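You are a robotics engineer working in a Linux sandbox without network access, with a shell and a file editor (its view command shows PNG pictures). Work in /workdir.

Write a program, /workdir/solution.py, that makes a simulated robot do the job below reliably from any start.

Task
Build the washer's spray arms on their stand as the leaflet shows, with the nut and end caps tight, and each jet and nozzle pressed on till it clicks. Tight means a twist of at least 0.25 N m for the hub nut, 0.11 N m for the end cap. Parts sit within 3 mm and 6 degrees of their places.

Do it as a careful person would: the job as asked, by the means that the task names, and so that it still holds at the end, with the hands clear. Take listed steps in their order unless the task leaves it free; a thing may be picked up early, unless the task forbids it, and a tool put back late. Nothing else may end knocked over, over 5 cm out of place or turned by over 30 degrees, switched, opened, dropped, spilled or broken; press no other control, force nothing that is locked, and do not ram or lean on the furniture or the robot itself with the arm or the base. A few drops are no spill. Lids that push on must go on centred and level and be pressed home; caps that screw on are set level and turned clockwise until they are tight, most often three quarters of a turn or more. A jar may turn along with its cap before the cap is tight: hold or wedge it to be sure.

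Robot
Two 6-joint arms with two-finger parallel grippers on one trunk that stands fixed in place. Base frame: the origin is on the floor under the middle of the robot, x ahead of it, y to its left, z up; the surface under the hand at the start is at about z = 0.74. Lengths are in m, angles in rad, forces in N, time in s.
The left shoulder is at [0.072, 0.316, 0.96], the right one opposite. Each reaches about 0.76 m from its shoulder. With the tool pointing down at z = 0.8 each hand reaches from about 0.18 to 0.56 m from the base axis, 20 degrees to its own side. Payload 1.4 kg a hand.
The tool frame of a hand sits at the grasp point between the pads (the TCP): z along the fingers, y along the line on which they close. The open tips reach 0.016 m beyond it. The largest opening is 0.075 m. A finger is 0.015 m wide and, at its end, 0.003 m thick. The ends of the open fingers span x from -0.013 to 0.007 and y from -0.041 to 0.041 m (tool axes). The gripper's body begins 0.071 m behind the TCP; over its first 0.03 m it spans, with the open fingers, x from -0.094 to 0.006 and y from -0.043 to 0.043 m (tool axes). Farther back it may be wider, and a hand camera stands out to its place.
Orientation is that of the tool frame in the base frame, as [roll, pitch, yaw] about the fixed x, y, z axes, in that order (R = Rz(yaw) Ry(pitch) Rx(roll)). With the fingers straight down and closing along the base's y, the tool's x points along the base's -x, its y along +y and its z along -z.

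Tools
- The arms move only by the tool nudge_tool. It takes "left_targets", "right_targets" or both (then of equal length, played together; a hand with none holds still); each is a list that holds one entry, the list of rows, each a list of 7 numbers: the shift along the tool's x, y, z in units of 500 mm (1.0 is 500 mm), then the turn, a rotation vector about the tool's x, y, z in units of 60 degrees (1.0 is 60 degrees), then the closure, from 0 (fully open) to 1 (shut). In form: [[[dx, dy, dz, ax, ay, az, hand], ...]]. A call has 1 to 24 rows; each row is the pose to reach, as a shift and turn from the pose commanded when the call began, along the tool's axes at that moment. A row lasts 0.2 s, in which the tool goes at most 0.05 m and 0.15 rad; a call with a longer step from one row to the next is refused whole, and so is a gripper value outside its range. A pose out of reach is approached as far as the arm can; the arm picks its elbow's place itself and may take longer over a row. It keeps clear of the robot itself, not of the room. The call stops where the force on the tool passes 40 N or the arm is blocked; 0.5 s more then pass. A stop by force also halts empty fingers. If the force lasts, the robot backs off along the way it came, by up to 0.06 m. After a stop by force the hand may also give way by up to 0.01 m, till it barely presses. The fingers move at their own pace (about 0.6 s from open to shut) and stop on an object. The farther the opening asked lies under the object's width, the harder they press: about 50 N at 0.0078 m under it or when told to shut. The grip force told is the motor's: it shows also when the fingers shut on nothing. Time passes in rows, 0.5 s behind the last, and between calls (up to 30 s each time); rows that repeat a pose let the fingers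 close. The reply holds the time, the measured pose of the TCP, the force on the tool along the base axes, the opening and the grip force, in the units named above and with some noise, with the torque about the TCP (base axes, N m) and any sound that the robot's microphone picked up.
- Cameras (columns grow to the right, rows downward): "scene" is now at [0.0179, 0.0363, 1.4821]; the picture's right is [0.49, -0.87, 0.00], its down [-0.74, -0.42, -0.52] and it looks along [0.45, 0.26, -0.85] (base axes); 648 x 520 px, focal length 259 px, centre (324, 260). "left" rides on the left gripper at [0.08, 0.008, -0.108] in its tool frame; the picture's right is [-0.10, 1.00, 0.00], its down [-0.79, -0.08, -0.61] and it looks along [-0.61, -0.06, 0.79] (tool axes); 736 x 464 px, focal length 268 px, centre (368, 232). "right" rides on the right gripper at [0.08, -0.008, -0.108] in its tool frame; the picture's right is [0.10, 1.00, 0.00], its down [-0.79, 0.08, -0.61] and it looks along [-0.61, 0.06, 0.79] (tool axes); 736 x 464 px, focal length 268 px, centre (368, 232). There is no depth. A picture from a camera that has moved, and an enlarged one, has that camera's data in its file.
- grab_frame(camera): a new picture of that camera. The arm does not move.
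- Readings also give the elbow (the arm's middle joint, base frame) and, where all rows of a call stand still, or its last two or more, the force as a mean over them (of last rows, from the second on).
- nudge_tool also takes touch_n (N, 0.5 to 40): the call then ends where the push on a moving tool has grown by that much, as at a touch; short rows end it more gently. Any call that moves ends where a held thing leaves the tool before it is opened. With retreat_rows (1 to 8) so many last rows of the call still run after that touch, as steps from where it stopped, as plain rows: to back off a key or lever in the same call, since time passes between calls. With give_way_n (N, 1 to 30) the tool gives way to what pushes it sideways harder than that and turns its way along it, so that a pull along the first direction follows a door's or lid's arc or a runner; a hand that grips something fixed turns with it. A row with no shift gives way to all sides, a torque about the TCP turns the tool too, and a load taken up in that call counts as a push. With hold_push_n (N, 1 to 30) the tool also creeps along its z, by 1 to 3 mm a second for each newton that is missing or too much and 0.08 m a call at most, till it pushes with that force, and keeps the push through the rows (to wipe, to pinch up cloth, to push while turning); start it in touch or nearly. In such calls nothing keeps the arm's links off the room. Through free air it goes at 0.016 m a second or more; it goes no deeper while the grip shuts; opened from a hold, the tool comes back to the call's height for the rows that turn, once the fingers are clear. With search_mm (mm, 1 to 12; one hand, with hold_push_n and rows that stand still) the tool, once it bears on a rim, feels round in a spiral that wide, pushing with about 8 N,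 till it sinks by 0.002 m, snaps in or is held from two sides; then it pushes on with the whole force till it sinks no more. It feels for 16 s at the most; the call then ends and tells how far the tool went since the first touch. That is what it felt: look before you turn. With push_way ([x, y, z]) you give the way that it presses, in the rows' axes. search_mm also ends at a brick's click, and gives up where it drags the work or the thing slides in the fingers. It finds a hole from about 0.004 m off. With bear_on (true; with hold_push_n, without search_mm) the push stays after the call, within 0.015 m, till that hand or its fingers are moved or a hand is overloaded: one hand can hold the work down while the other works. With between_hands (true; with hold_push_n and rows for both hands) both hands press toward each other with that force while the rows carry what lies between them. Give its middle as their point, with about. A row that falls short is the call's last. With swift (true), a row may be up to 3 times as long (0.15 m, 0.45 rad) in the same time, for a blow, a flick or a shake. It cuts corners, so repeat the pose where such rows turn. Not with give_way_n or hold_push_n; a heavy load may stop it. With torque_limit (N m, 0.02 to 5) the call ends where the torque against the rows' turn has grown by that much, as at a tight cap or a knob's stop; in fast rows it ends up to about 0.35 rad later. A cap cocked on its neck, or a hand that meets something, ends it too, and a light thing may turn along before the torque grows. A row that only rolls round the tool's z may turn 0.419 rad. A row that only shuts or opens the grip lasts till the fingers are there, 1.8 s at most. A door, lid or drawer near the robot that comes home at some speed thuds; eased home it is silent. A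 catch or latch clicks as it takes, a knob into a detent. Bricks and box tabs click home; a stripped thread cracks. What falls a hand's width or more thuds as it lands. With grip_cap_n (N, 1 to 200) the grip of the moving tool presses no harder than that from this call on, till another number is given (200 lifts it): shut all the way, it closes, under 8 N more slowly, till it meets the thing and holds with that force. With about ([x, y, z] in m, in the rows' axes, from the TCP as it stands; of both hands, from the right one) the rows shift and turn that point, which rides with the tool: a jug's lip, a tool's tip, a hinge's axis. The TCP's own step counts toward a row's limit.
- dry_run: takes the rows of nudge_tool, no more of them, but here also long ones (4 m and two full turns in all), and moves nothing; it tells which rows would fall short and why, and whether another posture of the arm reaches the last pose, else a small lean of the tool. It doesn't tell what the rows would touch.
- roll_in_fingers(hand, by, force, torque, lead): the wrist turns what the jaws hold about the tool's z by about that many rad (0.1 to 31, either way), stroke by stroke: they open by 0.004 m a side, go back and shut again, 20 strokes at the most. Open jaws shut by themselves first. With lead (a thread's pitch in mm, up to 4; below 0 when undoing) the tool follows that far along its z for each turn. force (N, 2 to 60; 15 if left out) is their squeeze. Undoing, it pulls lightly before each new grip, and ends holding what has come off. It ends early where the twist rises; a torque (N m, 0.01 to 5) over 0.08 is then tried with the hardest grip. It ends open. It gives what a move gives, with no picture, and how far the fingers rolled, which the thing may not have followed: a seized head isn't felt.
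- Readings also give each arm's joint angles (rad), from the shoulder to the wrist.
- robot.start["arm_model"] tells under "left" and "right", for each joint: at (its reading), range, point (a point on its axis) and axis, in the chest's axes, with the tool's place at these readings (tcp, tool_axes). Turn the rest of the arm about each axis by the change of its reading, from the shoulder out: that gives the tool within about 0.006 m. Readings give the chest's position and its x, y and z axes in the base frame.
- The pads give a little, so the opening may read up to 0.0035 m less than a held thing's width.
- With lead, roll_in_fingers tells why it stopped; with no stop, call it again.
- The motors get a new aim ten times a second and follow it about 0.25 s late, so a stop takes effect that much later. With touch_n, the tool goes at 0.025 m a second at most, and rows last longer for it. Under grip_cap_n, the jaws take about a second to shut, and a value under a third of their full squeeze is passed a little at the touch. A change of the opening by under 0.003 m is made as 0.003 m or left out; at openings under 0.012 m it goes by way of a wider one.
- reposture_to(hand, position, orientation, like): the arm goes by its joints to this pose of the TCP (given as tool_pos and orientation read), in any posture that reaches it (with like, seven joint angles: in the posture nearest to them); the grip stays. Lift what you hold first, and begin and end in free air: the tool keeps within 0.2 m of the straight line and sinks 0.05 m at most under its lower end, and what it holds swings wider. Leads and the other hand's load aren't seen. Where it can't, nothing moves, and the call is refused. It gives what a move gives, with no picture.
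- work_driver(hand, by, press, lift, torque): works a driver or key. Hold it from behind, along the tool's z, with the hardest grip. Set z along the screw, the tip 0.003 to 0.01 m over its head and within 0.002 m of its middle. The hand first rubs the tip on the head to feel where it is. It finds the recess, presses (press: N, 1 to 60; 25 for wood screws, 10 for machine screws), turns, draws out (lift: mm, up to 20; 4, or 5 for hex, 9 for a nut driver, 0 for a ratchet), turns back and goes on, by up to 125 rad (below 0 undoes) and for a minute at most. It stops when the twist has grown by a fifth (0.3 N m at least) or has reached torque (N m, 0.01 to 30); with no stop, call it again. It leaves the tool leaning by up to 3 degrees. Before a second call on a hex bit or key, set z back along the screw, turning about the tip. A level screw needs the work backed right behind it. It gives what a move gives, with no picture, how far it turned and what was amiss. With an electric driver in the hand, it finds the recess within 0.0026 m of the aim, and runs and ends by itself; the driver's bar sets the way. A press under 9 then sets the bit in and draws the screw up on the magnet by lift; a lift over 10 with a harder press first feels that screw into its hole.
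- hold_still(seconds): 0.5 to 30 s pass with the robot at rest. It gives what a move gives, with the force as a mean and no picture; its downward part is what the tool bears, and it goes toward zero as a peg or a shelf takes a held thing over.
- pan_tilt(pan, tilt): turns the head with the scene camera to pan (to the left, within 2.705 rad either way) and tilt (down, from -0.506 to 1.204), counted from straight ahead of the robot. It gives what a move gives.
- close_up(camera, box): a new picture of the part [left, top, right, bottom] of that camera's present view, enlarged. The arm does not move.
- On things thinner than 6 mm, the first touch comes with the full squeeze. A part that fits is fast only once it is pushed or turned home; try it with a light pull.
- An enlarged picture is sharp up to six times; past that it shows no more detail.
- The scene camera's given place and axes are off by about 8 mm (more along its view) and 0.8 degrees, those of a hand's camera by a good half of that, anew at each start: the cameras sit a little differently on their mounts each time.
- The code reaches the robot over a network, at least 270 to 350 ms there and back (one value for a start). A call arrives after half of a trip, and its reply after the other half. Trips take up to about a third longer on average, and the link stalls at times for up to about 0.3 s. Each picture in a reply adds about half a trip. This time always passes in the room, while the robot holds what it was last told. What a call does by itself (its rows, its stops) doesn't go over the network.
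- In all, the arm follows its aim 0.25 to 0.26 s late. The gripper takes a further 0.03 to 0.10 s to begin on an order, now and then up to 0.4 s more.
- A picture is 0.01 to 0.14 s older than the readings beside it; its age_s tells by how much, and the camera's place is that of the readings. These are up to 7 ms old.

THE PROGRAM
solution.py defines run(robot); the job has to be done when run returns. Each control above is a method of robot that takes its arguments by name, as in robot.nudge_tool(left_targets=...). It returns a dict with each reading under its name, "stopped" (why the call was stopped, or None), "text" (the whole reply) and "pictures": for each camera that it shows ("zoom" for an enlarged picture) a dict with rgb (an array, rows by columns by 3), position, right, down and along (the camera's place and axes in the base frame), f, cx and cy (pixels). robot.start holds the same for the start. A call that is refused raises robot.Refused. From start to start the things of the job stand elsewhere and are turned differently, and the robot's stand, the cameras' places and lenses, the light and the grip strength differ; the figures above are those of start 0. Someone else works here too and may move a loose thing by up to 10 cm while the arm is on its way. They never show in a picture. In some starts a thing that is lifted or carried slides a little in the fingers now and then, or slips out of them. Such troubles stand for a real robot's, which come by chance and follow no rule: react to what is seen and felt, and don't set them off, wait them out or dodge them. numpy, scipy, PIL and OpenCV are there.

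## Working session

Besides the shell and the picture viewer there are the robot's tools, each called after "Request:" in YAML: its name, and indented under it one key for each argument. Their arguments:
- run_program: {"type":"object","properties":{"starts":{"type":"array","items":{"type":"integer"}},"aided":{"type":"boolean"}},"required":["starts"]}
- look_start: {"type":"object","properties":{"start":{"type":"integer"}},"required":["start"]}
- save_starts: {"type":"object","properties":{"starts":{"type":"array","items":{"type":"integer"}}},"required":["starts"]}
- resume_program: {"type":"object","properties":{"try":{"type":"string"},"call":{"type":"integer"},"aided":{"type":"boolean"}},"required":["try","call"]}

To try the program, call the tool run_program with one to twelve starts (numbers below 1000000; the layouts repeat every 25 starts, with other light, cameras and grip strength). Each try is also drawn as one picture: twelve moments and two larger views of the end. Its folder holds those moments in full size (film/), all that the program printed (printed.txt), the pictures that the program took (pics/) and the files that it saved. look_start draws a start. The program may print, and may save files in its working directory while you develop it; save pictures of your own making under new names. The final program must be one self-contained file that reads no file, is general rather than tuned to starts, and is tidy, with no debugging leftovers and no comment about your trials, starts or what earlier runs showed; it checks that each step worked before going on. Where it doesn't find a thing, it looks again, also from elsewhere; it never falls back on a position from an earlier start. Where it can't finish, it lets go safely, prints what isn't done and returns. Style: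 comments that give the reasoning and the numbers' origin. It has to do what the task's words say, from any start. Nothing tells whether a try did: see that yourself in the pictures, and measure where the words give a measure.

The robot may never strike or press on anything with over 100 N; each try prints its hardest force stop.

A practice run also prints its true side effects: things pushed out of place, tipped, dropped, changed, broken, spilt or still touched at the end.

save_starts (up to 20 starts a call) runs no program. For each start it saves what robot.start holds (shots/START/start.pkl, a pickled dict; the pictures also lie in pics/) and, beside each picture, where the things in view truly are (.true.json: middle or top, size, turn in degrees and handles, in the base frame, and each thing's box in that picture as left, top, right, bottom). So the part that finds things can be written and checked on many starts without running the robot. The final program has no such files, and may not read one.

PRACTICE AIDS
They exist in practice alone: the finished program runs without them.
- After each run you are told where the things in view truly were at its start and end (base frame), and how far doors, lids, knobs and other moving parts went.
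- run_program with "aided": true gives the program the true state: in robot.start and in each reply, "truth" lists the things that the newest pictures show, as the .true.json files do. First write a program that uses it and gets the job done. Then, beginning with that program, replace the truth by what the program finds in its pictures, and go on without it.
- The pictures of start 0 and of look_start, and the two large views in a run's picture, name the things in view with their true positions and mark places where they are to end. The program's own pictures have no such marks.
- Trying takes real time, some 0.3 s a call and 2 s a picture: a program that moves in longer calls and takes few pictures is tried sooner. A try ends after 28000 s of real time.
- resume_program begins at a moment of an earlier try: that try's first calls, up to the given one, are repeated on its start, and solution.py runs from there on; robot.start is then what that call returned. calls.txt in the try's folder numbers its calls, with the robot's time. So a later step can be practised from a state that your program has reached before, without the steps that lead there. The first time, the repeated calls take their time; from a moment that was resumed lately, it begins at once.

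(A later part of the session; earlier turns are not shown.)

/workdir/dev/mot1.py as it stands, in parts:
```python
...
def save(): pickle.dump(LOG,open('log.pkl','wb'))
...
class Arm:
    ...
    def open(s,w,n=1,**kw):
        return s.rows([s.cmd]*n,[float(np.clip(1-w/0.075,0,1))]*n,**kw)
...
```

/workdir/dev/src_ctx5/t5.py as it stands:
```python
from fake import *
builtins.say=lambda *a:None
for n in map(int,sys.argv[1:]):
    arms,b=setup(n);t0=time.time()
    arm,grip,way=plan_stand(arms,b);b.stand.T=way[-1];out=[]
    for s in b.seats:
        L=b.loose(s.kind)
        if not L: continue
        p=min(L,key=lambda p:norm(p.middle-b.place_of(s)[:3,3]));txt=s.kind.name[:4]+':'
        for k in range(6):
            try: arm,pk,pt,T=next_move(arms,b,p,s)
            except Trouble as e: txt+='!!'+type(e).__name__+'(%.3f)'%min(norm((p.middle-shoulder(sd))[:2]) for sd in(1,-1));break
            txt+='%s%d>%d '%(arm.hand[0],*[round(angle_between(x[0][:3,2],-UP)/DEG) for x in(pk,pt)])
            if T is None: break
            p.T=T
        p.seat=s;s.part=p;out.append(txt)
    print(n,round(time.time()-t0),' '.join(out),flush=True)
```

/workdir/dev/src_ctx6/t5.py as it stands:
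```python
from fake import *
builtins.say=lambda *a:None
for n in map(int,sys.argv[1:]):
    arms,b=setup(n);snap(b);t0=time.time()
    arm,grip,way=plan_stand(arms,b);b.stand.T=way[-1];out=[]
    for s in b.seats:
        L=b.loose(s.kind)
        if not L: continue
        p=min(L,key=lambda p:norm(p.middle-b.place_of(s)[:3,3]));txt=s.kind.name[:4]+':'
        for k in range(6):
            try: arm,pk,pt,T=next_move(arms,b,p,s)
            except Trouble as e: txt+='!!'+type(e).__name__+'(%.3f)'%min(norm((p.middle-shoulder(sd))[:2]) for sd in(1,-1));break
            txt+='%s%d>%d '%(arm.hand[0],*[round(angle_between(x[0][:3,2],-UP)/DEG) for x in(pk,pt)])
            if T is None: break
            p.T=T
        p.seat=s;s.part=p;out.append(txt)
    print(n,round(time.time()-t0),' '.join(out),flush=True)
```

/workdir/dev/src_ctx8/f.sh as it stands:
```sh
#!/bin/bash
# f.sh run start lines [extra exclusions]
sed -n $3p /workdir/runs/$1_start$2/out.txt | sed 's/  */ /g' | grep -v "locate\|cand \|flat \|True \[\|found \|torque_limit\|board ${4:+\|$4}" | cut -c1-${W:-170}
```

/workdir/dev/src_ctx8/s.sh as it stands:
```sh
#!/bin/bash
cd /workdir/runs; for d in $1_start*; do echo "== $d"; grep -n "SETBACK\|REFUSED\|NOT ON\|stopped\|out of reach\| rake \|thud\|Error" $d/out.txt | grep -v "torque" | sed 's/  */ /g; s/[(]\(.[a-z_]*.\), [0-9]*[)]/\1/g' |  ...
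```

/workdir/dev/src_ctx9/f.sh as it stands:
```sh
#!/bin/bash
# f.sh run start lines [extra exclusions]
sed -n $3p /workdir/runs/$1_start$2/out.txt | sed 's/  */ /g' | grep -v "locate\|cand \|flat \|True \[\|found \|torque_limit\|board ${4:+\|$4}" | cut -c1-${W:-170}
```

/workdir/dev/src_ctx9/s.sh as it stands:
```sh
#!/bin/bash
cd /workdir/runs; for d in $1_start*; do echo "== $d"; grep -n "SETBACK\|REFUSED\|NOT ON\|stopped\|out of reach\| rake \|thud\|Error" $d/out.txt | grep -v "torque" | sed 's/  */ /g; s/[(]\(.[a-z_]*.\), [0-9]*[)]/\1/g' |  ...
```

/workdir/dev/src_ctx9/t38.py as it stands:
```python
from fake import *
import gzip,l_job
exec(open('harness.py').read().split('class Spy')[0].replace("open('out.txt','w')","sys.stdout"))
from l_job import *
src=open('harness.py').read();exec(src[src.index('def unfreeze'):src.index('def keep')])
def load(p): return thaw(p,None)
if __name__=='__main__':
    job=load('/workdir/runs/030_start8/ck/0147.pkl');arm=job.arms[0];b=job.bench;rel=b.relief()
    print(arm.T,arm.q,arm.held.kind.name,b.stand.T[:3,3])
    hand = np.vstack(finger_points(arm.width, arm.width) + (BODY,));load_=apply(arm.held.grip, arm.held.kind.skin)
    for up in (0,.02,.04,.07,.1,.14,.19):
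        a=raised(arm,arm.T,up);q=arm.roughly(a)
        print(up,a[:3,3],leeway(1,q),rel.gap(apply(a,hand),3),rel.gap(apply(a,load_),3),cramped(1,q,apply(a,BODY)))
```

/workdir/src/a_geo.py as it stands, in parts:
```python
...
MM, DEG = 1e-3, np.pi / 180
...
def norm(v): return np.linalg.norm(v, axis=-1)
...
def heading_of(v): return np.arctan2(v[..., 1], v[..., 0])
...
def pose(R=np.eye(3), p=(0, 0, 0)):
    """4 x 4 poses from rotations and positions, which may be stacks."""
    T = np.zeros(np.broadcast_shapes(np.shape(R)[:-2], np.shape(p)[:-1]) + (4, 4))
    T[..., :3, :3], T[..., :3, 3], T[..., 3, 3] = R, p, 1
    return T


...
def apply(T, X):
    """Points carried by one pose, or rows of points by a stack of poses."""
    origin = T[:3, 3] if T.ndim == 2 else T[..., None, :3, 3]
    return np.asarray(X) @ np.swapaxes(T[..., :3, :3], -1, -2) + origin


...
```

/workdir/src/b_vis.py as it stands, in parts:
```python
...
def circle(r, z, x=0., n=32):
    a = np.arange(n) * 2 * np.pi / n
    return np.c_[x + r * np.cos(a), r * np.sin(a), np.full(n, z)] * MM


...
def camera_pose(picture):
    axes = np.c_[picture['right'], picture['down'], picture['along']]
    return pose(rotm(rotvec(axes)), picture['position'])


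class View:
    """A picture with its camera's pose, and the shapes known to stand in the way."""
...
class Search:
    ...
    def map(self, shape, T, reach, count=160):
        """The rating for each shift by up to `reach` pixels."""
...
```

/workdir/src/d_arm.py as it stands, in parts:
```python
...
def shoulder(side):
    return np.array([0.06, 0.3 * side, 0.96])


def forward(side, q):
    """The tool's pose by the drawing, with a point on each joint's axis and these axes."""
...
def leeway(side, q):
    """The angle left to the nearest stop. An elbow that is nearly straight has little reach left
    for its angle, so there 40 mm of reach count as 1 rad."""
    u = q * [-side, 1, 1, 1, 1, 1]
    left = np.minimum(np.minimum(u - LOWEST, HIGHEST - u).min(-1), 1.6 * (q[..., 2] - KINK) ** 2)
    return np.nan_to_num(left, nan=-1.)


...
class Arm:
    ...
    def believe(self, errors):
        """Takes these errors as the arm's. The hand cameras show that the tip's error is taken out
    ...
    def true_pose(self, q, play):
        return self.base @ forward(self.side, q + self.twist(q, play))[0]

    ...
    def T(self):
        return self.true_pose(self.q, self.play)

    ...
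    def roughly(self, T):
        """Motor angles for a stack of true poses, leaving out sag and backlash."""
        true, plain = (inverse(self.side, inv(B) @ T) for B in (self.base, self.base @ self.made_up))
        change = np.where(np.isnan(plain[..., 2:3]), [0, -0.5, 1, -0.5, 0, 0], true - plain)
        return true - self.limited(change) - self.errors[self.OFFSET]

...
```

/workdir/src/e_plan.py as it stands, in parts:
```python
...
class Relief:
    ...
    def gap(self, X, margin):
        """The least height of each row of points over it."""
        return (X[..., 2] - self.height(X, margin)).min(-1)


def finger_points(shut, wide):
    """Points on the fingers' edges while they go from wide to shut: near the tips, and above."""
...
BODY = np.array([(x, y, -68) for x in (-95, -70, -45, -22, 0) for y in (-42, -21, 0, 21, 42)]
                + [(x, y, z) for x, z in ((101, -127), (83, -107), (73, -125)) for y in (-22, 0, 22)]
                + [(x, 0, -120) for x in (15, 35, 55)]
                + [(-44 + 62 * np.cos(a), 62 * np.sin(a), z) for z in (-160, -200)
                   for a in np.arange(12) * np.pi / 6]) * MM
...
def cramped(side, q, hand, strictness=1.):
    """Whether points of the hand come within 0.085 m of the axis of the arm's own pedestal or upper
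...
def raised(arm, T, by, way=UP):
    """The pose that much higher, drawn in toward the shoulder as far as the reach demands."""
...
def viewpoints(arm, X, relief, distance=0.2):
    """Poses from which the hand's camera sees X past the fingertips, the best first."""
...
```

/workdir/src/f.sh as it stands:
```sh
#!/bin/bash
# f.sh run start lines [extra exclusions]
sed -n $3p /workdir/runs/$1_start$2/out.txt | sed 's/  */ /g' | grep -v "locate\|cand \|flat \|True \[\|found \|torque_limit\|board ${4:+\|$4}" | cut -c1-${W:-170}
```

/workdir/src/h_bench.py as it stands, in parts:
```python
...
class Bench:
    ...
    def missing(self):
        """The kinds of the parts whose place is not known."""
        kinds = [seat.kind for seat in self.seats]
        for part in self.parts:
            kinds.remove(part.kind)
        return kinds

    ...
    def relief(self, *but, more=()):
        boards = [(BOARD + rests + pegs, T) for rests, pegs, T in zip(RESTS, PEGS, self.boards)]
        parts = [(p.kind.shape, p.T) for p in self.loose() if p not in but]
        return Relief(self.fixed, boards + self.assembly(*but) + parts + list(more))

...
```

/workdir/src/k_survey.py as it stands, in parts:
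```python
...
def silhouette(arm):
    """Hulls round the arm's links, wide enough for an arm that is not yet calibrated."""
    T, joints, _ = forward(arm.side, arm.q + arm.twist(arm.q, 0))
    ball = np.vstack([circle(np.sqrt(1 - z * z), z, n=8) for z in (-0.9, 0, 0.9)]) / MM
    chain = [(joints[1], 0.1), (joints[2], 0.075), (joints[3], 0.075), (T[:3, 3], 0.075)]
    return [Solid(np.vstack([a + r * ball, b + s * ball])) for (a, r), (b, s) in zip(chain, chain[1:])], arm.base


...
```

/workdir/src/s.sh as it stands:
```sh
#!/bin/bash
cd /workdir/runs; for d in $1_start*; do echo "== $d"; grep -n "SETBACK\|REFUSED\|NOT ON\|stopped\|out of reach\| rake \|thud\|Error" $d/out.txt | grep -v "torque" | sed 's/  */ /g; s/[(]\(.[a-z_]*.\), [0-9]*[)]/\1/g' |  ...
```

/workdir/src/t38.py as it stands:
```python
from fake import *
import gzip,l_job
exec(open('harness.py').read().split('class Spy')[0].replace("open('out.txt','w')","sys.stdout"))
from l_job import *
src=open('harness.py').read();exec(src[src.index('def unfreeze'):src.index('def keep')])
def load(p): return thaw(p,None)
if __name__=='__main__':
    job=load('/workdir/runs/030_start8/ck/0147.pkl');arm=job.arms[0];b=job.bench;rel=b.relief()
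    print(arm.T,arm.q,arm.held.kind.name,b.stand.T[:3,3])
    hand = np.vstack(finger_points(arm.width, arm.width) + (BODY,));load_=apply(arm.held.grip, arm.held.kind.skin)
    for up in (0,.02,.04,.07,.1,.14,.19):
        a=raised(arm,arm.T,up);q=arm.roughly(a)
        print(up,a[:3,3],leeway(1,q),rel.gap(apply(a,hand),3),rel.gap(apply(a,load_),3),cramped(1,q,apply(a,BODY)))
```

Request:
run_program:
  starts: [13,6,4,5]
  aided: true

```text
start 13: the program ran to its end; ended at 2094 s after 1048 calls; force stops 0; side effects: none; picture: runs/033_start13/film.png
truly, at the start (base frame, m): arm stand middle [0.51, -0.185, 0.802], turned 125.0 degrees; bearing ring middle [0.546, 0.227, 0.752], turned 123.0 degrees; wash arm middle [0.545, 0.04, 0.772], turned 0.0 degrees; arm spacer middle [0.709, -0.524, 0.757], turned -9.0 degrees; rinse arm middle [0.545, -0.42, 0.768], turned 0.0 degrees; thrust washer middle [0.505, -0.55, 0.76], turned -90.0 degrees; hub nut middle [0.326, -0.535, 0.75], turned -149.0 degrees; end cap middle [0.41, 0.17, 0.757], turned -90.0 degrees; end cap middle [0.475, 0.17, 0.757], turned -90.0 degrees; wash jet middle [0.42, -0.034, 0.749], turned 54.0 degrees; wash jet middle [0.47, 0.105, 0.757], turned -90.0 degrees; wash jet middle [0.53, 0.105, 0.757], turned -90.0 degrees; wash jet middle [0.732, 0.144, 0.752], turned 152.0 degrees; rinse nozzle middle [0.496, -0.486, 0.757], turned -30.0 degrees; rinse nozzle middle [0.571, -0.508, 0.757], turned -20.0 degrees; rinse nozzle middle [0.697, -0.642, 0.749], turned 169.0 degrees
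truly, at the end (base frame, m): arm stand middle [0.371, -0.203, 0.802], turned 134.0 degrees; bearing ring middle [0.371, -0.202, 0.784], turned -4.0 degrees; wash arm middle [0.371, -0.203, 0.804], turned -47.0 degrees; arm spacer middle [0.372, -0.203, 0.818], turned -86.0 degrees; rinse arm middle [0.371, -0.203, 0.838], turned 42.0 degrees; hub nut middle [0.371, -0.203, 0.855], turned 167.0 degrees; end cap middle [0.267, -0.091, 0.819], turned -133.0 degrees; end cap middle [0.474, -0.314, 0.818], turned -97.0 degrees; wash jet middle [0.437, -0.275, 0.818], turned 88.0 degrees; wash jet middle [0.406, -0.241, 0.818], turned -22.0 degrees; wash jet middle [0.335, -0.164, 0.818], turned -114.0 degrees; wash jet middle [0.304, -0.131, 0.818], turned 11.0 degrees; rinse nozzle middle [0.458, -0.124, 0.851], turned -1.0 degrees; rinse nozzle middle [0.417, -0.161, 0.851], turned -3.0 degrees; rinse nozzle middle [0.325, -0.244, 0.851], turned 52.0 degrees; rinse nozzle middle [0.283, -0.282, 0.851], turned 91.0 degrees
Setback: the wash arm does not go on
Setback: the nozzle is not where it was
Setback: the nozzle is not where it was
done

start 6: the program ran to its end; ended at 501 s after 197 calls; force stops 0; side effects: none; picture: runs/033_start6/film.png
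truly, at the start (base frame, m): arm stand middle [0.388, 0.434, 0.802], turned 140.0 degrees; bearing ring middle [0.18, 0.854, 0.752], turned -86.0 degrees; wash arm middle [0.216, 0.626, 0.772], turned 45.0 degrees; arm spacer middle [0.671, 0.159, 0.756], turned -132.0 degrees; rinse arm middle [0.541, 0.301, 0.768], turned 45.0 degrees; thrust washer middle [0.605, 0.18, 0.76], turned -45.0 degrees; hub nut middle [0.392, 0.137, 0.75], turned -94.0 degrees; end cap middle [0.024, 0.645, 0.757], turned 91.0 degrees; end cap middle [0.074, 0.668, 0.757], turned -45.0 degrees; wash jet middle [0.02, 0.541, 0.751], turned 55.0 degrees; wash jet middle [0.117, 0.619, 0.757], turned -45.0 degrees; wash jet middle [0.193, 0.691, 0.757], turned 76.0 degrees; wash jet middle [0.105, 0.749, 0.757], turned 33.0 degrees; rinse nozzle middle [0.426, 0.175, 0.757], turned 148.0 degrees; rinse nozzle middle [0.53, 0.205, 0.757], turned -45.0 degrees; rinse nozzle middle [0.561, 0.239, 0.757], turned 64.0 degrees
truly, at the end (base frame, m): arm stand middle [0.388, 0.434, 0.802], turned 140.0 degrees; wash arm middle [0.216, 0.626, 0.772], turned 45.0 degrees; arm spacer middle [0.671, 0.159, 0.756], turned -132.0 degrees; rinse arm middle [0.424, -0.013, 0.751], turned -47.0 degrees; thrust washer middle [0.605, 0.18, 0.76], turned -45.0 degrees; hub nut middle [0.392, 0.137, 0.75], turned -94.0 degrees; wash jet middle [0.193, 0.691, 0.757], turned 76.0 degrees; rinse nozzle middle [0.426, 0.175, 0.757], turned 149.0 degrees; rinse nozzle middle [0.53, 0.205, 0.757], turned -45.0 degrees; rinse nozzle middle [0.561, 0.239, 0.757], turned 64.0 degrees; rinse nozzle middle [0.752, 0.332, 0.757], turned 175.0 degrees
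Setback: no free way for the left arm
Setback: no free way for the left arm
Setback: no free way for the left arm
Setback: no free way for the left arm
Setback: no free way for the left arm
Setback: the hub nut is not where it was
Setback: no free way for the left arm
Not done: too many setbacks 0

start 4: the program ran to its end; ended at 2093 s after 984 calls; force stops 0; side effects: none; picture: runs/033_start4/film.png
truly, at the start (base frame, m): arm stand middle [0.537, 0.11, 0.802], turned 27.0 degrees; bearing ring middle [0.712, 0.448, 0.752], turned -75.0 degrees; wash arm middle [0.491, 0.304, 0.767], turned 0.0 degrees; arm spacer middle [0.683, -0.279, 0.757], turned -114.0 degrees; rinse arm middle [0.545, -0.12, 0.768], turned 0.0 degrees; thrust washer middle [0.505, -0.25, 0.76], turned -90.0 degrees; hub nut middle [0.345, -0.274, 0.75], turned -2.0 degrees; end cap middle [0.41, 0.47, 0.757], turned -90.0 degrees; end cap middle [0.475, 0.47, 0.757], turned -90.0 degrees; wash jet middle [0.399, 0.386, 0.757], turned 112.0 degrees; wash jet middle [0.47, 0.405, 0.757], turned -90.0 degrees; wash jet middle [0.477, 0.367, 0.757], turned 124.0 degrees; wash jet middle [0.59, 0.502, 0.757], turned 93.0 degrees; rinse nozzle middle [0.445, -0.049, 0.749], turned 141.0 degrees; rinse nozzle middle [0.49, -0.19, 0.757], turned 47.0 degrees; rinse nozzle middle [0.544, -0.197, 0.757], turned -78.0 degrees
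truly, at the end (base frame, m): arm stand middle [0.368, 0.127, 0.802], turned 39.0 degrees; bearing ring middle [0.368, 0.128, 0.784], turned -140.0 degrees; wash arm middle [0.368, 0.128, 0.804], turned 37.0 degrees; arm spacer middle [0.368, 0.126, 0.818], turned -72.0 degrees; rinse arm middle [0.368, 0.127, 0.838], turned 127.0 degrees; thrust washer middle [0.368, 0.128, 0.843], turned -47.0 degrees; hub nut middle [0.368, 0.127, 0.855], turned -92.0 degrees; end cap middle [0.246, 0.037, 0.818], turned -180.0 degrees; end cap middle [0.49, 0.218, 0.818], turned -170.0 degrees; wash jet middle [0.289, 0.069, 0.818], turned -29.0 degrees; wash jet middle [0.41, 0.159, 0.818], turned -52.0 degrees; wash jet middle [0.326, 0.096, 0.818], turned 93.0 degrees; wash jet middle [0.446, 0.186, 0.818], turned 77.0 degrees; rinse nozzle middle [0.439, 0.032, 0.852], turned 139.0 degrees; rinse nozzle middle [0.405, 0.078, 0.851], turned 72.0 degrees; rinse nozzle middle [0.331, 0.177, 0.851], turned -39.0 degrees
Setback: the nozzle has been moved
Setback: the nozzle has been moved
Setback: the nozzle is not where it was
done

start 5: the program ran to its end; ended at 1795 s after 867 calls; force stops 0; side effects: none; picture: runs/033_start5/film.png
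truly, at the start (base frame, m): arm stand middle [0.54, 0.124, 0.802], turned 171.0 degrees; bearing ring middle [0.553, 0.5, 0.752], turned 37.0 degrees; wash arm middle [0.545, 0.34, 0.772], turned 0.0 degrees; arm spacer middle [0.575, -0.296, 0.757], turned -57.0 degrees; rinse arm middle [0.538, -0.086, 0.763], turned 179.0 degrees; thrust washer middle [0.505, -0.25, 0.76], turned -90.0 degrees; hub nut middle [0.31, -0.058, 0.75], turned -53.0 degrees; end cap middle [0.234, 0.425, 0.75], turned 101.0 degrees; end cap middle [0.422, 0.443, 0.757], turned -139.0 degrees; wash jet middle [0.311, 0.316, 0.749], turned -32.0 degrees; wash jet middle [0.47, 0.405, 0.757], turned -90.0 degrees; wash jet middle [0.718, 0.462, 0.757], turned 133.0 degrees; rinse nozzle middle [0.361, -0.142, 0.749], turned 12.0 degrees; rinse nozzle middle [0.47, -0.18, 0.757], turned -90.0 degrees; rinse nozzle middle [0.562, -0.182, 0.757], turned -121.0 degrees; rinse nozzle middle [0.613, -0.237, 0.757], turned 108.0 degrees
truly, at the end (base frame, m): arm stand middle [0.375, 0.144, 0.802], turned -159.0 degrees; bearing ring middle [0.375, 0.144, 0.784], turned 37.0 degrees; wash arm middle [0.374, 0.144, 0.804], turned 19.0 degrees; arm spacer middle [0.375, 0.143, 0.818], turned 17.0 degrees; rinse arm middle [0.374, 0.144, 0.838], turned 109.0 degrees; thrust washer middle [0.375, 0.143, 0.843], turned -1.0 degrees; hub nut middle [0.375, 0.144, 0.855], turned -119.0 degrees; end cap middle [0.231, 0.094, 0.818], turned -33.0 degrees; end cap middle [0.518, 0.194, 0.818], turned 161.0 degrees; wash jet middle [0.467, 0.176, 0.818], turned -134.0 degrees; wash jet middle [0.424, 0.161, 0.818], turned -53.0 degrees; wash jet middle [0.325, 0.127, 0.818], turned -172.0 degrees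; wash jet middle [0.282, 0.112, 0.818], turned 12.0 degrees; rinse nozzle middle [0.337, 0.256, 0.851], turned 72.0 degrees; rinse nozzle middle [0.355, 0.203, 0.851], turned -154.0 degrees; rinse nozzle middle [0.394, 0.085, 0.851], turned -53.0 degrees
done
```

```bash
cd /workdir/src; ./s.sh 033; ./f.sh 033 6 '1,$' "stand \|posture\|misses\|settle\|dip" | head -80
```

```text
== 033_start13
255: NOT ON 0
273: NOT ON 1
297: NOT ON 2
298:SETBACK the wash arm does not go on [fill, mount]
933: rake -0.7 right [-44.2 23.4 0. ] tilt 62 [ 0.5791 0.8153 -0. ]
941:SETBACK the nozzle is not where it was [fill, fetch, inspect]
956: rake 0.1 right [-48. -14.1 0. ] tilt 62 [ 0.0969 0.9953 -0. ]
965:SETBACK the nozzle is not where it was [fill, fetch, inspect]
== 033_start4
787:SETBACK the nozzle has been moved [fill, fetch, get_at, snatch, pick, approach]
802: rake 0.5 right [-45. 21.7 0. ] tilt 54 [ 0.195 -0.9808 -0. ]
805:SETBACK the nozzle has been moved [fill, fetch, get_at, rake, approach]
820: rake -0.7 right [-49.9 2.7 0. ] tilt 54 [ 0.2013 -0.9795 -0. ]
829:SETBACK the nozzle is not where it was [fill, fetch, inspect]
== 033_start5
200: [94 nudge_tool 238s] {} ["left hand out of reach, approached as far as the arm can: row 1 (row 1: the arm cant take that pose from this posture; short by 0.0 m and 0.052 rad)"]
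589: NOT ON 0
== 033_start6
229:SETBACK no free way for the left arm [place_stand, search, go, travel]
347:SETBACK no free way for the left arm [place_stand, search, go, travel]
465:SETBACK no free way for the left arm [place_stand, search, go, travel]
584:SETBACK no free way for the left arm [place_stand, search, go, travel]
717:SETBACK no free way for the left arm [place_stand, search, go, travel]
841:SETBACK the hub nut is not where it was [place_stand, fetch, inspect]
952:SETBACK no free way for the left arm [place_stand, search, go, travel]
 rating 0.5119911
 rating 0.8671673
calibrated left [-0.3 0.5 -0.5 1.4 1.1 -0.1] [ 2. -0.5 7.2 -0.6 -0.1 0. ] [-10. 14.3 -1.1 -0.1 -0.1 0.5] [0. 0.04 0.01 0.36 0.23 0.01 0.15 0.04 0.04 0.05 0.2 0.05]
calibrated right [-0. 0.6 0.5 2.9 -0.7 1.6] [ 2.9 4.6 -2.4 0.3 -0. -0. ] [-4.6 14.6 0.7 -0.6 0.1 0.9] [ 0. 0.02 0.04 0.07 0.39 -0.01 0.21 0.04 0.01 0.03 0.18 0.07]
=== checkpoint calibrated call 69 t 183
SETBACK no free way for the left arm [('place_stand', 2370), ('search', 2258), ('go', 1500), ('travel', 963)]
=== checkpoint setback call 77 t 207
 truth [('arm stand', [0.388, 0.434, 0.802], 0), ('wash arm', [0.216, 0.626, 0.772], 0), ('arm spacer', [0.671, 0.159, 0.756], 17), ('rinse arm', [0.541, 0.301, 0.768], 0
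SETBACK no free way for the left arm [('place_stand', 2370), ('search', 2258), ('go', 1500), ('travel', 963)]
=== checkpoint setback call 94 t 249
 truth [('arm stand', [0.388, 0.434, 0.802], 0), ('wash arm', [0.216, 0.626, 0.772], 0), ('arm spacer', [0.671, 0.159, 0.756], 17), ('rinse arm', [0.541, 0.301, 0.768], 0
SETBACK no free way for the left arm [('place_stand', 2370), ('search', 2258), ('go', 1500), ('travel', 963)]
=== checkpoint setback call 111 t 291
 truth [('arm stand', [0.388, 0.434, 0.802], 0), ('wash arm', [0.216, 0.626, 0.772], 0), ('arm spacer', [0.671, 0.159, 0.756], 17), ('rinse arm', [0.541, 0.301, 0.768], 0
SETBACK no free way for the left arm [('place_stand', 2370), ('search', 2258), ('go', 1500), ('travel', 963)]
=== checkpoint setback call 128 t 333
 truth [('arm stand', [0.388, 0.434, 0.802], 0), ('wash arm', [0.216, 0.626, 0.772], 0), ('arm spacer', [0.671, 0.159, 0.756], 17), ('rinse arm', [0.541, 0.301, 0.768], 0
SETBACK no free way for the left arm [('place_stand', 2370), ('search', 2258), ('go', 1500), ('travel', 963)]
=== checkpoint setback call 145 t 376
 truth [('arm stand', [0.388, 0.434, 0.802], 0), ('wash arm', [0.216, 0.626, 0.772], 0), ('arm spacer', [0.671, 0.159, 0.756], 17), ('rinse arm', [0.541, 0.301, 0.768], 0
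 inspect rinse arm 0.8 [ 4.8 4.1 -2.5] [-0.0009 -0.0026 1. ] ground 0.7552
 plan rinse arm 3.6 left tilts [25, 25] roomy 1 1 to (array([0.42, 0. , 0.74]), array([0., 0., 1.]))
 hover rinse arm 0.65 [-1.6 -3. -1.2 0.1 0.2 -0.2]
 shut 0.0432 56.8 [-0. -0.5 1.2 -0.2 0.1 0.8]
 grip rinse arm 0.61 0.84 change [-2.6 0.6 1.6 -0.3 -0.3 0.3] middle [-0.9 0.5 17.3] width 0.0432
 grip rinse arm 0.71 0.92 change [ 0.6 -0.7 -0.5 0.6 0.1 -0.3] middle [-0.4 -0.1 16.9] width 0.0432
 put [-1.6 2.4 2.4 0.7 0.8 0.1]
 inspect hub nut 0.53 [ 9.8 6.9 -0.8] [-0.776 0.6201 -0.1154] ground 0.7456
 inspect hub nut 0.55 [ 12.6 -21.4 2.9] [ 0.6919 0.7146 -0.1029] ground 0.7493
SETBACK the hub nut is not where it was [('place_stand', 2377), ('fetch', 2345), ('inspect', 1543)]
=== checkpoint setback call 178 t 448
 truth [('arm stand', [0.388, 0.434, 0.802], 0), ('wash arm', [0.216, 0.626, 0.772], 0), ('arm spacer', [0.671, 0.159, 0.756], 17), ('rinse arm', [0.424, -0.013, 0.751], 
SETBACK no free way for the left arm [('place_stand', 2370), ('search', 2258), ('go', 1500), ('travel', 963)]
=== checkpoint setback call 195 t 492
 truth [('arm stand', [0.388, 0.434, 0.802], 0), ('wash arm', [0.216, 0.626, 0.772], 0), ('arm spacer', [0.671, 0.159, 0.756], 17), ('rinse arm', [0.424, -0.013, 0.751], 
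end {'n': 197, 'pics': 37, 't': 500.6, 'setbacks': 7}
```

```bash
cd /workdir/src; grep -n "found\|narrow\|SETBACK" /workdir/runs/033_start6/out.txt | cut -c1-110 | sed 's/  */ /g' | head -50; ls /workdir/runs/033_start6/dbg | head -40; cat > t52.py <<'EOF'
from t38 import *
job=load('/workdir/runs/033_start6/ck/0077.pkl');arm=job.arms[0];b=job.bench;rel=b.relief()
print((arm.q/DEG).round(),arm.T[:3,3],[k.name for k in b.missing()],b.frame[:3,3],heading_of(b.frame[:3,0])/DEG)
grid = [(0, 0.305), (0, -0.305), (-0.2, 0), (-0.25, 0.28), (-0.05, 0.54), (0.2, 0.42),(-0.25, -0.28), (-0.05, -0.54), (0.2, -0.42), (0.05, 0), (-0.28, 0.54), (-0.28, -0.54)]
for X in apply(b.frame, np.c_[grid, np.full(len(grid), 0.015)]):
    a = min(job.arms, key=lambda arm: norm(X - shoulder(arm.side)))
    v=viewpoints(a,X,rel,0.3)
    print(X,a.hand,len(v),v and (v[0][:3,3],(a.roughly(v[0])/DEG).round()))
EOF
python t52.py
```

```text
12: found rinse arm 0.73 [0.5263 0.3176 0.765 ] 1
37: found nozzle 0.92 [0.4151 0.1919 0.757 ] 1
38: found nozzle 0.87 [0.5155 0.2225 0.757 ] 3
39: found nozzle 0.87 [0.5462 0.2566 0.757 ] 2
40: found nozzle 0.8 [0.7365 0.3524 0.757 ] 4
47: found spacer 0.94 [0.6559 0.1796 0.7562] 18
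62: found thrust washer 1.08 [0.5922 0.1997 0.76 ] 1
99: found hub nut 0.94 [0.381 0.1539 0.75 ] 6
175: found wash arm 0.38 [0.2668 0.4925 0.777 ] 50
188: found jet 1.01 [0.1014 0.6335 0.757 ] 2
189: found jet 0.94 [0.1761 0.7054 0.757 ] 4
190: found jet 0.9 [0.089 0.7615 0.757 ] 5
205: found bearing ring 1.02 [0.1617 0.8705 0.7514] 16
214: found end cap 0.95 [0.2076 0.6461 0.7543] 95
215: found end cap 0.88 [0.0093 0.6576 0.7575] 1
229:SETBACK no free way for the left arm [('place_stand', 2370), ('search', 2258), ('go', 1500), ('travel', 96
239: found rinse arm 0.75 [0.5263 0.3176 0.765 ] 2
264: found nozzle 0.92 [0.415 0.1919 0.757 ] 1
265: found nozzle 0.88 [0.5156 0.2224 0.757 ] 3
266: found nozzle 0.86 [0.5459 0.2564 0.757 ] 2
267: found nozzle 0.77 [0.7326 0.3506 0.757 ] 4
274: found spacer 0.96 [0.6565 0.1793 0.756 ] 18
289: found thrust washer 1.08 [0.5922 0.1996 0.76 ] 1
326: found hub nut 0.92 [0.3809 0.1539 0.75 ] 6
347:SETBACK no free way for the left arm [('place_stand', 2370), ('search', 2258), ('go', 1500), ('travel', 96
357: found rinse arm 0.75 [0.5273 0.318 0.765 ] 1
382: found nozzle 0.92 [0.415 0.192 0.757] 1
383: found nozzle 0.88 [0.5156 0.2227 0.757 ] 5
384: found nozzle 0.86 [0.5461 0.2565 0.757 ] 5
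385: found nozzle 0.77 [0.7357 0.352 0.757 ] 3
392: found spacer 0.96 [0.6566 0.1794 0.756 ] 17
407: found thrust washer 1.08 [0.5923 0.1996 0.76 ] 1
444: found hub nut 0.92 [0.381 0.1539 0.7511] 7
465:SETBACK no free way for the left arm [('place_stand', 2370), ('search', 2258), ('go', 1500), ('travel', 96
475: found rinse arm 0.75 [0.5263 0.3176 0.765 ] 2
500: found nozzle 0.93 [0.4148 0.1919 0.757 ] 1
501: found nozzle 0.88 [0.5178 0.2233 0.757 ] 2
502: found nozzle 0.87 [0.5458 0.2564 0.757 ] 2
503: found nozzle 0.77 [0.7361 0.3519 0.757 ] 3
510: found spacer 0.96 [0.6558 0.1793 0.7561] 18
525: found thrust washer 1.08 [0.5923 0.1997 0.76 ] 1
540: found bearing ring 0.8 [0.3698 0.1522 0.7567] 30
563: found hub nut 0.62 [0.3873 0.2236 0.7671] 91
584:SETBACK no free way for the left arm [('place_stand', 2370), ('search', 2258), ('go', 1500), ('travel', 96
594: found rinse arm 0.75 [0.5271 0.3179 0.765 ] 1
619: found nozzle 0.92 [0.4148 0.1919 0.757 ] 1
620: found nozzle 0.89 [0.5177 0.2233 0.757 ] 2
621: found nozzle 0.86 [0.5459 0.2565 0.757 ] 4
622: found nozzle 0.78 [0.7358 0.352 0.757 ] 3
629: found spacer 0.96 [0.6559 0.1793 0.7561] 18
0011_001_bench.jpg
0072_002_bench.jpg
0075_003_bench.jpg
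0077_004_bench.jpg
0086_005_bench.jpg
0089_006_bench.jpg
0092_007_bench.jpg
0094_008_bench.jpg
0103_009_bench.jpg
0106_010_bench.jpg
0109_011_bench.jpg
0111_012_bench.jpg
0120_013_bench.jpg
0123_014_bench.jpg
0126_015_bench.jpg
0128_016_bench.jpg
0137_017_bench.jpg
0140_018_bench.jpg
0143_019_bench.jpg
0145_020_bench.jpg
0154_021_bench.jpg
0157_022_inspect_rinse_arm_0.80.jpg
0160_024_hover_rinse_arm_0.65.jpg
0167_026_grip_rinse_arm_0.61.jpg
0169_028_grip_rinse_arm_0.71.jpg
0176_030_inspect_hub_nut_0.53.jpg
0178_032_inspect_hub_nut_0.55.jpg
0187_034_bench.jpg
0190_035_bench.jpg
0193_036_bench.jpg
0195_037_bench.jpg
[  6. -21. 131.  66.   2.  39.] [0.2083 0.3525 0.9376] ['jet'] [0.3701 0.4815 0.74  ] 46.24390498626089
[0.1498 0.6924 0.755 ] left 121 (array([0.1444, 0.6649, 0.9378]), array([74., 25., 82., 67., -2., -2.]))
[0.5904 0.2706 0.755 ] left 85 (array([0.531 , 0.273 , 0.9301]), array([-6., 47., 50., 68., -2., -2.]))
[0.2318 0.337  0.755 ] left 48 (array([0.2077, 0.3515, 0.9378]), array([  5., -21., 130.,  66.,   2.,  39.]))
[-0.005   0.4946  0.755 ] left 35 (array([0.0227, 0.4898, 0.9378]), array([106., -19., 128.,  67.,  -6., -61.]))
[-0.0545  0.8188  0.755 ] left 83 (array([-0.0409,  0.761 ,  0.9301]), array([101.,  38.,  63.,  62.,  -2.,  -0.]))
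[0.2051 0.9164 0.755 ] left 55 (array([0.1855, 0.8297, 0.9172]), array([74., 48., 50., 55., -3., -1.]))
[0.3994 0.1073 0.755 ] left 108 (array([0.3473, 0.1358, 0.9301]), array([-32.,  13., 101.,  51.,  -1.,  -2.]))
[0.7256 0.0719 0.755 ] left 32 (array([0.5938, 0.1161, 0.877 ]), array([-21.,  42.,  80.,  13.,  -2.,  -1.]))
[0.8118 0.3355 0.755 ] left 22 (array([0.673, 0.328, 0.877]), array([-0., 54., 59., 22., -2., -1.]))
[0.4047 0.5176 0.755 ] left 102 (array([0.3549, 0.4851, 0.9301]), array([ 28.,  13., 101.,  51.,  -2.,  -3.]))
[-0.2136  0.6527  0.755 ] left 85 (array([-0.1957,  0.6311,  0.9378]), array([127.,  34.,  66.,  72.,  -2.,   0.]))
[ 0.5665 -0.0942  0.755 ] right 90 (array([ 0.5169, -0.1185,  0.9229]), array([20., 45., 54., 63., -1., -3.]))
```

```bash
cd /workdir/src; python m.py 033_start6 0011_,0072_,0075_,0077_ 2 0.55; cat m.py
```

```text
['0011_001_bench.jpg', '0072_002_bench.jpg', '0075_003_bench.jpg', '0077_004_bench.jpg']
import sys,glob,os
from dbg import mont
# m.py run pattern[,pattern] cols scale
d=sys.argv[1];d='rep' if d=='rep' else d;d=sorted(glob.glob('/workdir/runs/%s*'%d))[-1] if d!='last' else sorted(glob.glob('/workdir/runs/[0-9]*'))[-1]
fs=sorted(set(sum([glob.glob(d+'/dbg/*'+p+'*') for p in sys.argv[2].split(',')],[])))
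if len(sys.argv)>5: fs=eval('fs[%s]'%sys.argv[5])
print([os.path.basename(f) for f in fs]);mont(fs,cols=int(sys.argv[3]),scale=float(sys.argv[4]))
```

View /workdir/pics/a.png

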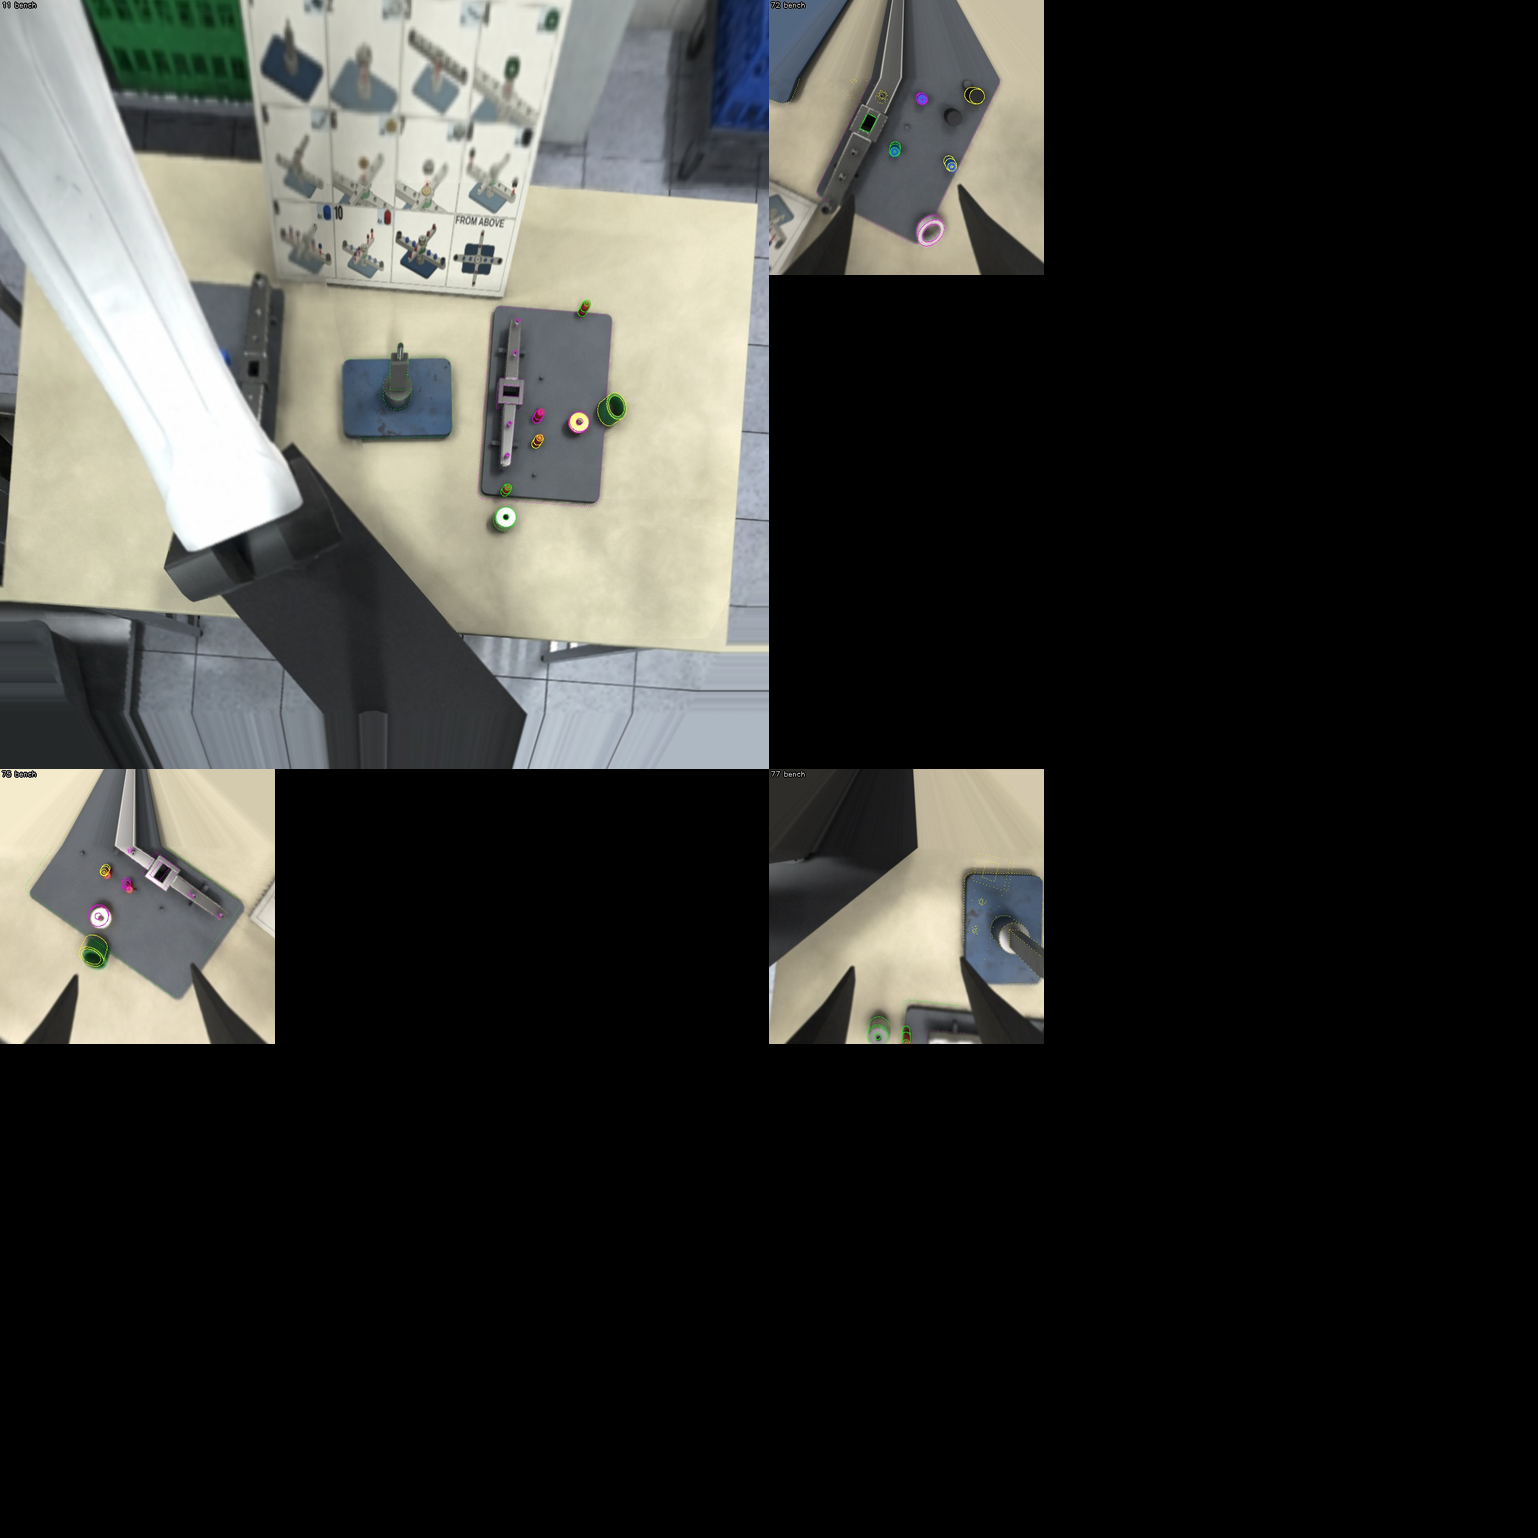

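```bash
cd /workdir/src; ls /workdir/shots | tr '\n' ' '; ls /workdir/shots/6 /workdir/shots/6/pics; cat t5.py; cat >> t52.py <<'EOF'
X=apply(b.frame,[-0.25,0.28,0.015]);goal=viewpoints(arm,X,rel,0.3)[0]
hand = np.vstack(finger_points(arm.width, arm.width) + (BODY,))
for up in (0,.04,.1,.19):
    a,c=raised(arm,arm.T,up),raised(arm,goal,up);ends=arm.roughly(np.array([a,c]));way=np.linspace(*np.nan_to_num(ends),30);T=np.array([arm.true_pose(q,0) for q in way])
    print(up,leeway(1,ends),rel.gap(apply(T,hand),0).min(),cramped(1,way,apply(T,BODY),.95).astype(int),cramped(1,way,apply(T,BODY),.85).sum(),cramped(1,way,apply(T,BODY),.78).sum())
EOF
python t52.py | tail -4
```

```text
0 1 10 11 12 13 14 15 16 17 18 19 2 3 4 5 6 7 8 9 /workdir/shots/6:
pics
start.pkl

/workdir/shots/6/pics:
000_left.json
000_left.png
000_left.true.json
000_right.json
000_right.png
000_right.true.json
000_scene.json
000_scene.png
000_scene.true.json
from fake import *
builtins.say=lambda *a:None
ims=[]
for n in map(int,sys.argv[1:]):
    arms,b=setup(n);snap(b);t0=time.time()
    arm,grip,way=plan_stand(arms,b);out=[str(way[-1][:2,3].round(2))+' %d'%(heading_of(way[-1][:3,0])/DEG%180),'WAY:'+','.join(p.kind.name[:4] for p in b.loose() if in_the_way(p,way))]
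    ims.append(topview(b,way[[4,8]]));b.stand.T=way[-1]
    for s in b.seats:
        L=b.loose(s.kind)
        if not L: continue
        p=min(L,key=lambda p:norm(p.middle-b.place_of(s)[:3,3]));txt=s.kind.name[:2]+':'
        for k in range(6):
            try: arm,pk,pt,T=next_move(arms,b,p,s)
            except TypeError as e: txt+='!!(%.3f)'%min(norm((p.middle-shoulder(sd))[:2]) for sd in(1,-1));break
            txt+='%s%d '%(arm.hand[0],round(angle_between(pt[0][:3,2],-UP)/DEG))
            if T is None: break
            p.T=T
        p.seat=s;s.part=p;out.append(txt.strip())
    print(n,round(time.time()-t0),' '.join(out),flush=True)
if len(ims)>1: mont(ims,'/workdir/pics/t5_%s.png'%sys.argv[1],cols=4,scale=.45)
0 [0.3877 0.3719] 0.035989015987716755 [0 0 0 0 1 1 1 1 1 1 1 1 1 1 1 1 1 1 1 1 0 0 0 0 0 0 0 0 0 0] 12 10
0.04 [0.2287 0.2118] 0.07598502882560765 [0 0 0 0 0 0 1 1 1 1 1 1 1 1 1 1 1 0 0 0 0 0 0 0 0 0 0 0 0 0] 2 0
0.1 [ 0.0021 -0.0179] 0.13598506527922694 [0 0 0 0 0 0 0 0 0 0 0 0 0 0 0 0 0 0 0 0 0 0 0 0 0 0 0 0 0 0] 0 0
0.19 [-0.3545 -0.3823] 0.2259934165770212 [0 0 0 0 0 0 1 1 1 1 1 1 1 1 1 1 1 0 0 0 0 0 0 0 0 0 0 0 0 0] 2 0
```

```bash
cd /workdir/src; cat fake.py; cat > t53.py <<'EOF'
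from t38 import *
import json,glob
job=load('/workdir/runs/033_start6/ck/0077.pkl');b=job.bench
for a in job.arms: a.believe(a.USUAL)
eye=camera_pose(job.head.whole)[:3,3];print(eye)
pts=[]
for n in range(20):
    ts={}
    for f in glob.glob('/workdir/shots/%d/pics/*.true.json'%n):
        d=json.load(open(f));d=d['things'] if isinstance(d,dict) else d
        for t in d: ts[tuple(t['centre'])]=t
    st=[t for t in ts.values() if t['name']=='arm stand'][0]
    print(n,st['centre'],end='; ')
    pts+=[(n,)+c for c in ts]
pts=np.array(pts);print()
view=View(np.zeros((1000,1000,3),np.float32),250.,np.array([500.,500]),pose(np.diag([1.,-1,-1]),eye)) if 0 else None
def hidden(q):
    m=np.zeros((1000,1000),np.uint8)
    for a in job.arms:
        a.q=q*[a.side,1,1,1,1,1];sh,T=silhouette(a)
        for p in sh:
            X=apply(T,p.points);s=(eye[2]-.75)/np.maximum(eye[2]-X[:,2],.05);uv=(eye[:2]+(X[:,:2]-eye[:2])*s[:,None])*250+500
            cv2.fillConvexPoly(m,cv2.convexHull(np.rint(uv).astype(np.int32)),1)
    return m
ims=[]
for q in ([1.2,-.5,1.3,1.2,0,0],[.6,-.5,1.3,1.,0,0],[.2,-.5,1.3,.8,0,0],[0.,-.7,1.3,1.,0,0],[0.2,-.8,1.3,1.2,0,0],[0.3,-1.,1.7,1.,0,0]):
    q=np.array(q);m=hidden(q);uv=np.rint(pts[:,1:3]*250+500).astype(int);h=m[uv[:,1],uv[:,0]]>0
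    T,P,_=forward(1,q);print(q,h.sum(),pts[h,0],'tcp',T[:3,3],'elbow',P[2],'wrist',P[3])
    im=np.dstack([m*90]*3).astype(np.uint8)
    for p,u in zip(pts,uv): cv2.circle(im,tuple(map(int,u)),2,(255,0,0) if p[0]==6 else (0,255,0),-1)
    ims.append(im[200:800,400:800])
Image.fromarray(np.hstack(ims)[::1,::1]).resize((1500,375)).save('/workdir/pics/a.png')
EOF
python t53.py
```

```text
import builtins,pickle,time,sys
from dbg import *
builtins.say=print;builtins.mmdeg=mmdeg;builtins.TRAILS=[];builtins.CANDS=[]
from k_survey import *
class Fake:
    def __init__(s,n): s.start=pickle.load(open(f'/workdir/shots/{n}/start.pkl','rb'))
    def reposture_to(s,**k): return s.start
def setup(n):
    r=Fake(n);S,B,boards,parts=pickle.load(open('/workdir/dev/bench%d.pkl'%n,'rb'))
    b=Bench(S,B,boards);b.parts=[Part([K for K in KINDS.values() if K.name==k][0],T) for k,T in parts]
    return [Arm(r,h) for h in SIDES],b
def topview(bench,ways=()):
    h=bench.relief(more=[(STAND.shape[:1],T) for T in ways]).heights
    return np.repeat(np.clip((h[150:580,100:1000]-.735)**.5*800,0,255)[::-1,::-1,None],3,2)
def snap(b):
    for p in b.parts:
        z=p.T[:3,2];a=angle_between(z,UP)
        if leaning(p.T)<(9 if p.kind.round else 1.5)*DEG:
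            a2=round(a/(np.pi/2))*np.pi/2;R=rotm(unit(np.cross(UP,z))*(a2-a))@p.T[:3,:3]
            p.T=resting(p.kind,R,p.middle,b.ground(p.kind))
        else: p.T=shift(p.T,max(0,TABLE-lowest(p.kind,p.T))*UP)
[0.004  0.0592 1.4863]
0 [0.564, 0.246, 0.802]; 1 [0.458, 0.048, 0.802]; 2 [0.504, 0.137, 0.802]; 3 [0.506, 0.055, 0.802]; 4 [0.537, 0.11, 0.802]; 5 [0.54, 0.124, 0.802]; 6 [0.388, 0.434, 0.802]; 7 [0.526, -0.192, 0.802]; 8 [0.513, -0.08, 0.802]; 9 [0.48, 0.163, 0.802]; 10 [0.463, 0.146, 0.802]; 11 [0.498, 0.087, 0.802]; 12 [0.526, -0.184, 0.802]; 13 [0.51, -0.185, 0.802]; 14 [0.468, 0.1, 0.802]; 15 [0.526, 0.137, 0.802]; 16 [0.552, 0.101, 0.802]; 17 [0.542, 0.146, 0.802]; 18 [0.543, 0.085, 0.802]; 19 [0.511, 0.15, 0.802]; 
[ 1.2 -0.5  1.3  1.2  0.   0. ] 15 [ 0.  0.  5.  6.  6.  6.  6.  6.  6.  6.  6.  9. 10. 10. 19.] tcp [0.1425 0.5121 1.2654] elbow [0.0214 0.2007 1.1917] wrist [0.0699 0.3255 1.4054]
[ 0.6 -0.5  1.3  1.   0.   0. ] 10 [ 5.  6.  6.  6.  6.  6.  6.  6.  6. 10.] tcp [0.2675 0.442  1.308 ] elbow [-0.028   0.2398  1.1917] wrist [0.0826 0.3155 1.4054]
[ 0.2 -0.5  1.3  0.8  0.   0. ] 9 [ 5.  6.  6.  6.  6.  6.  6.  6. 10.] tcp [0.321  0.3529 1.3544] elbow [-0.0444  0.2788  1.1917] wrist [0.0868 0.3054 1.4054]
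[ 0.  -0.7  1.3  1.   0.   0. ] 4 [ 5.  6. 10. 19.] tcp [0.2377 0.3    1.347 ] elbow [-0.0901  0.3     1.1619] wrist [-0.0013  0.3     1.398 ]
[ 0.2 -0.8  1.3  1.2  0.   0. ] 4 [ 5.  6.  6. 10.] tcp [0.1855 0.3254 1.3131] elbow [-0.106   0.2663  1.1439] wrist [-0.0425  0.2792  1.3877]
[ 0.3 -1.   1.7  1.   0.   0. ] 7 [ 5.  6.  6.  6.  6.  6. 10.] tcp [0.1961 0.3421 1.2541] elbow [-0.1331  0.2403  1.1026] wrist [-0.0262  0.2733  1.3287]
```

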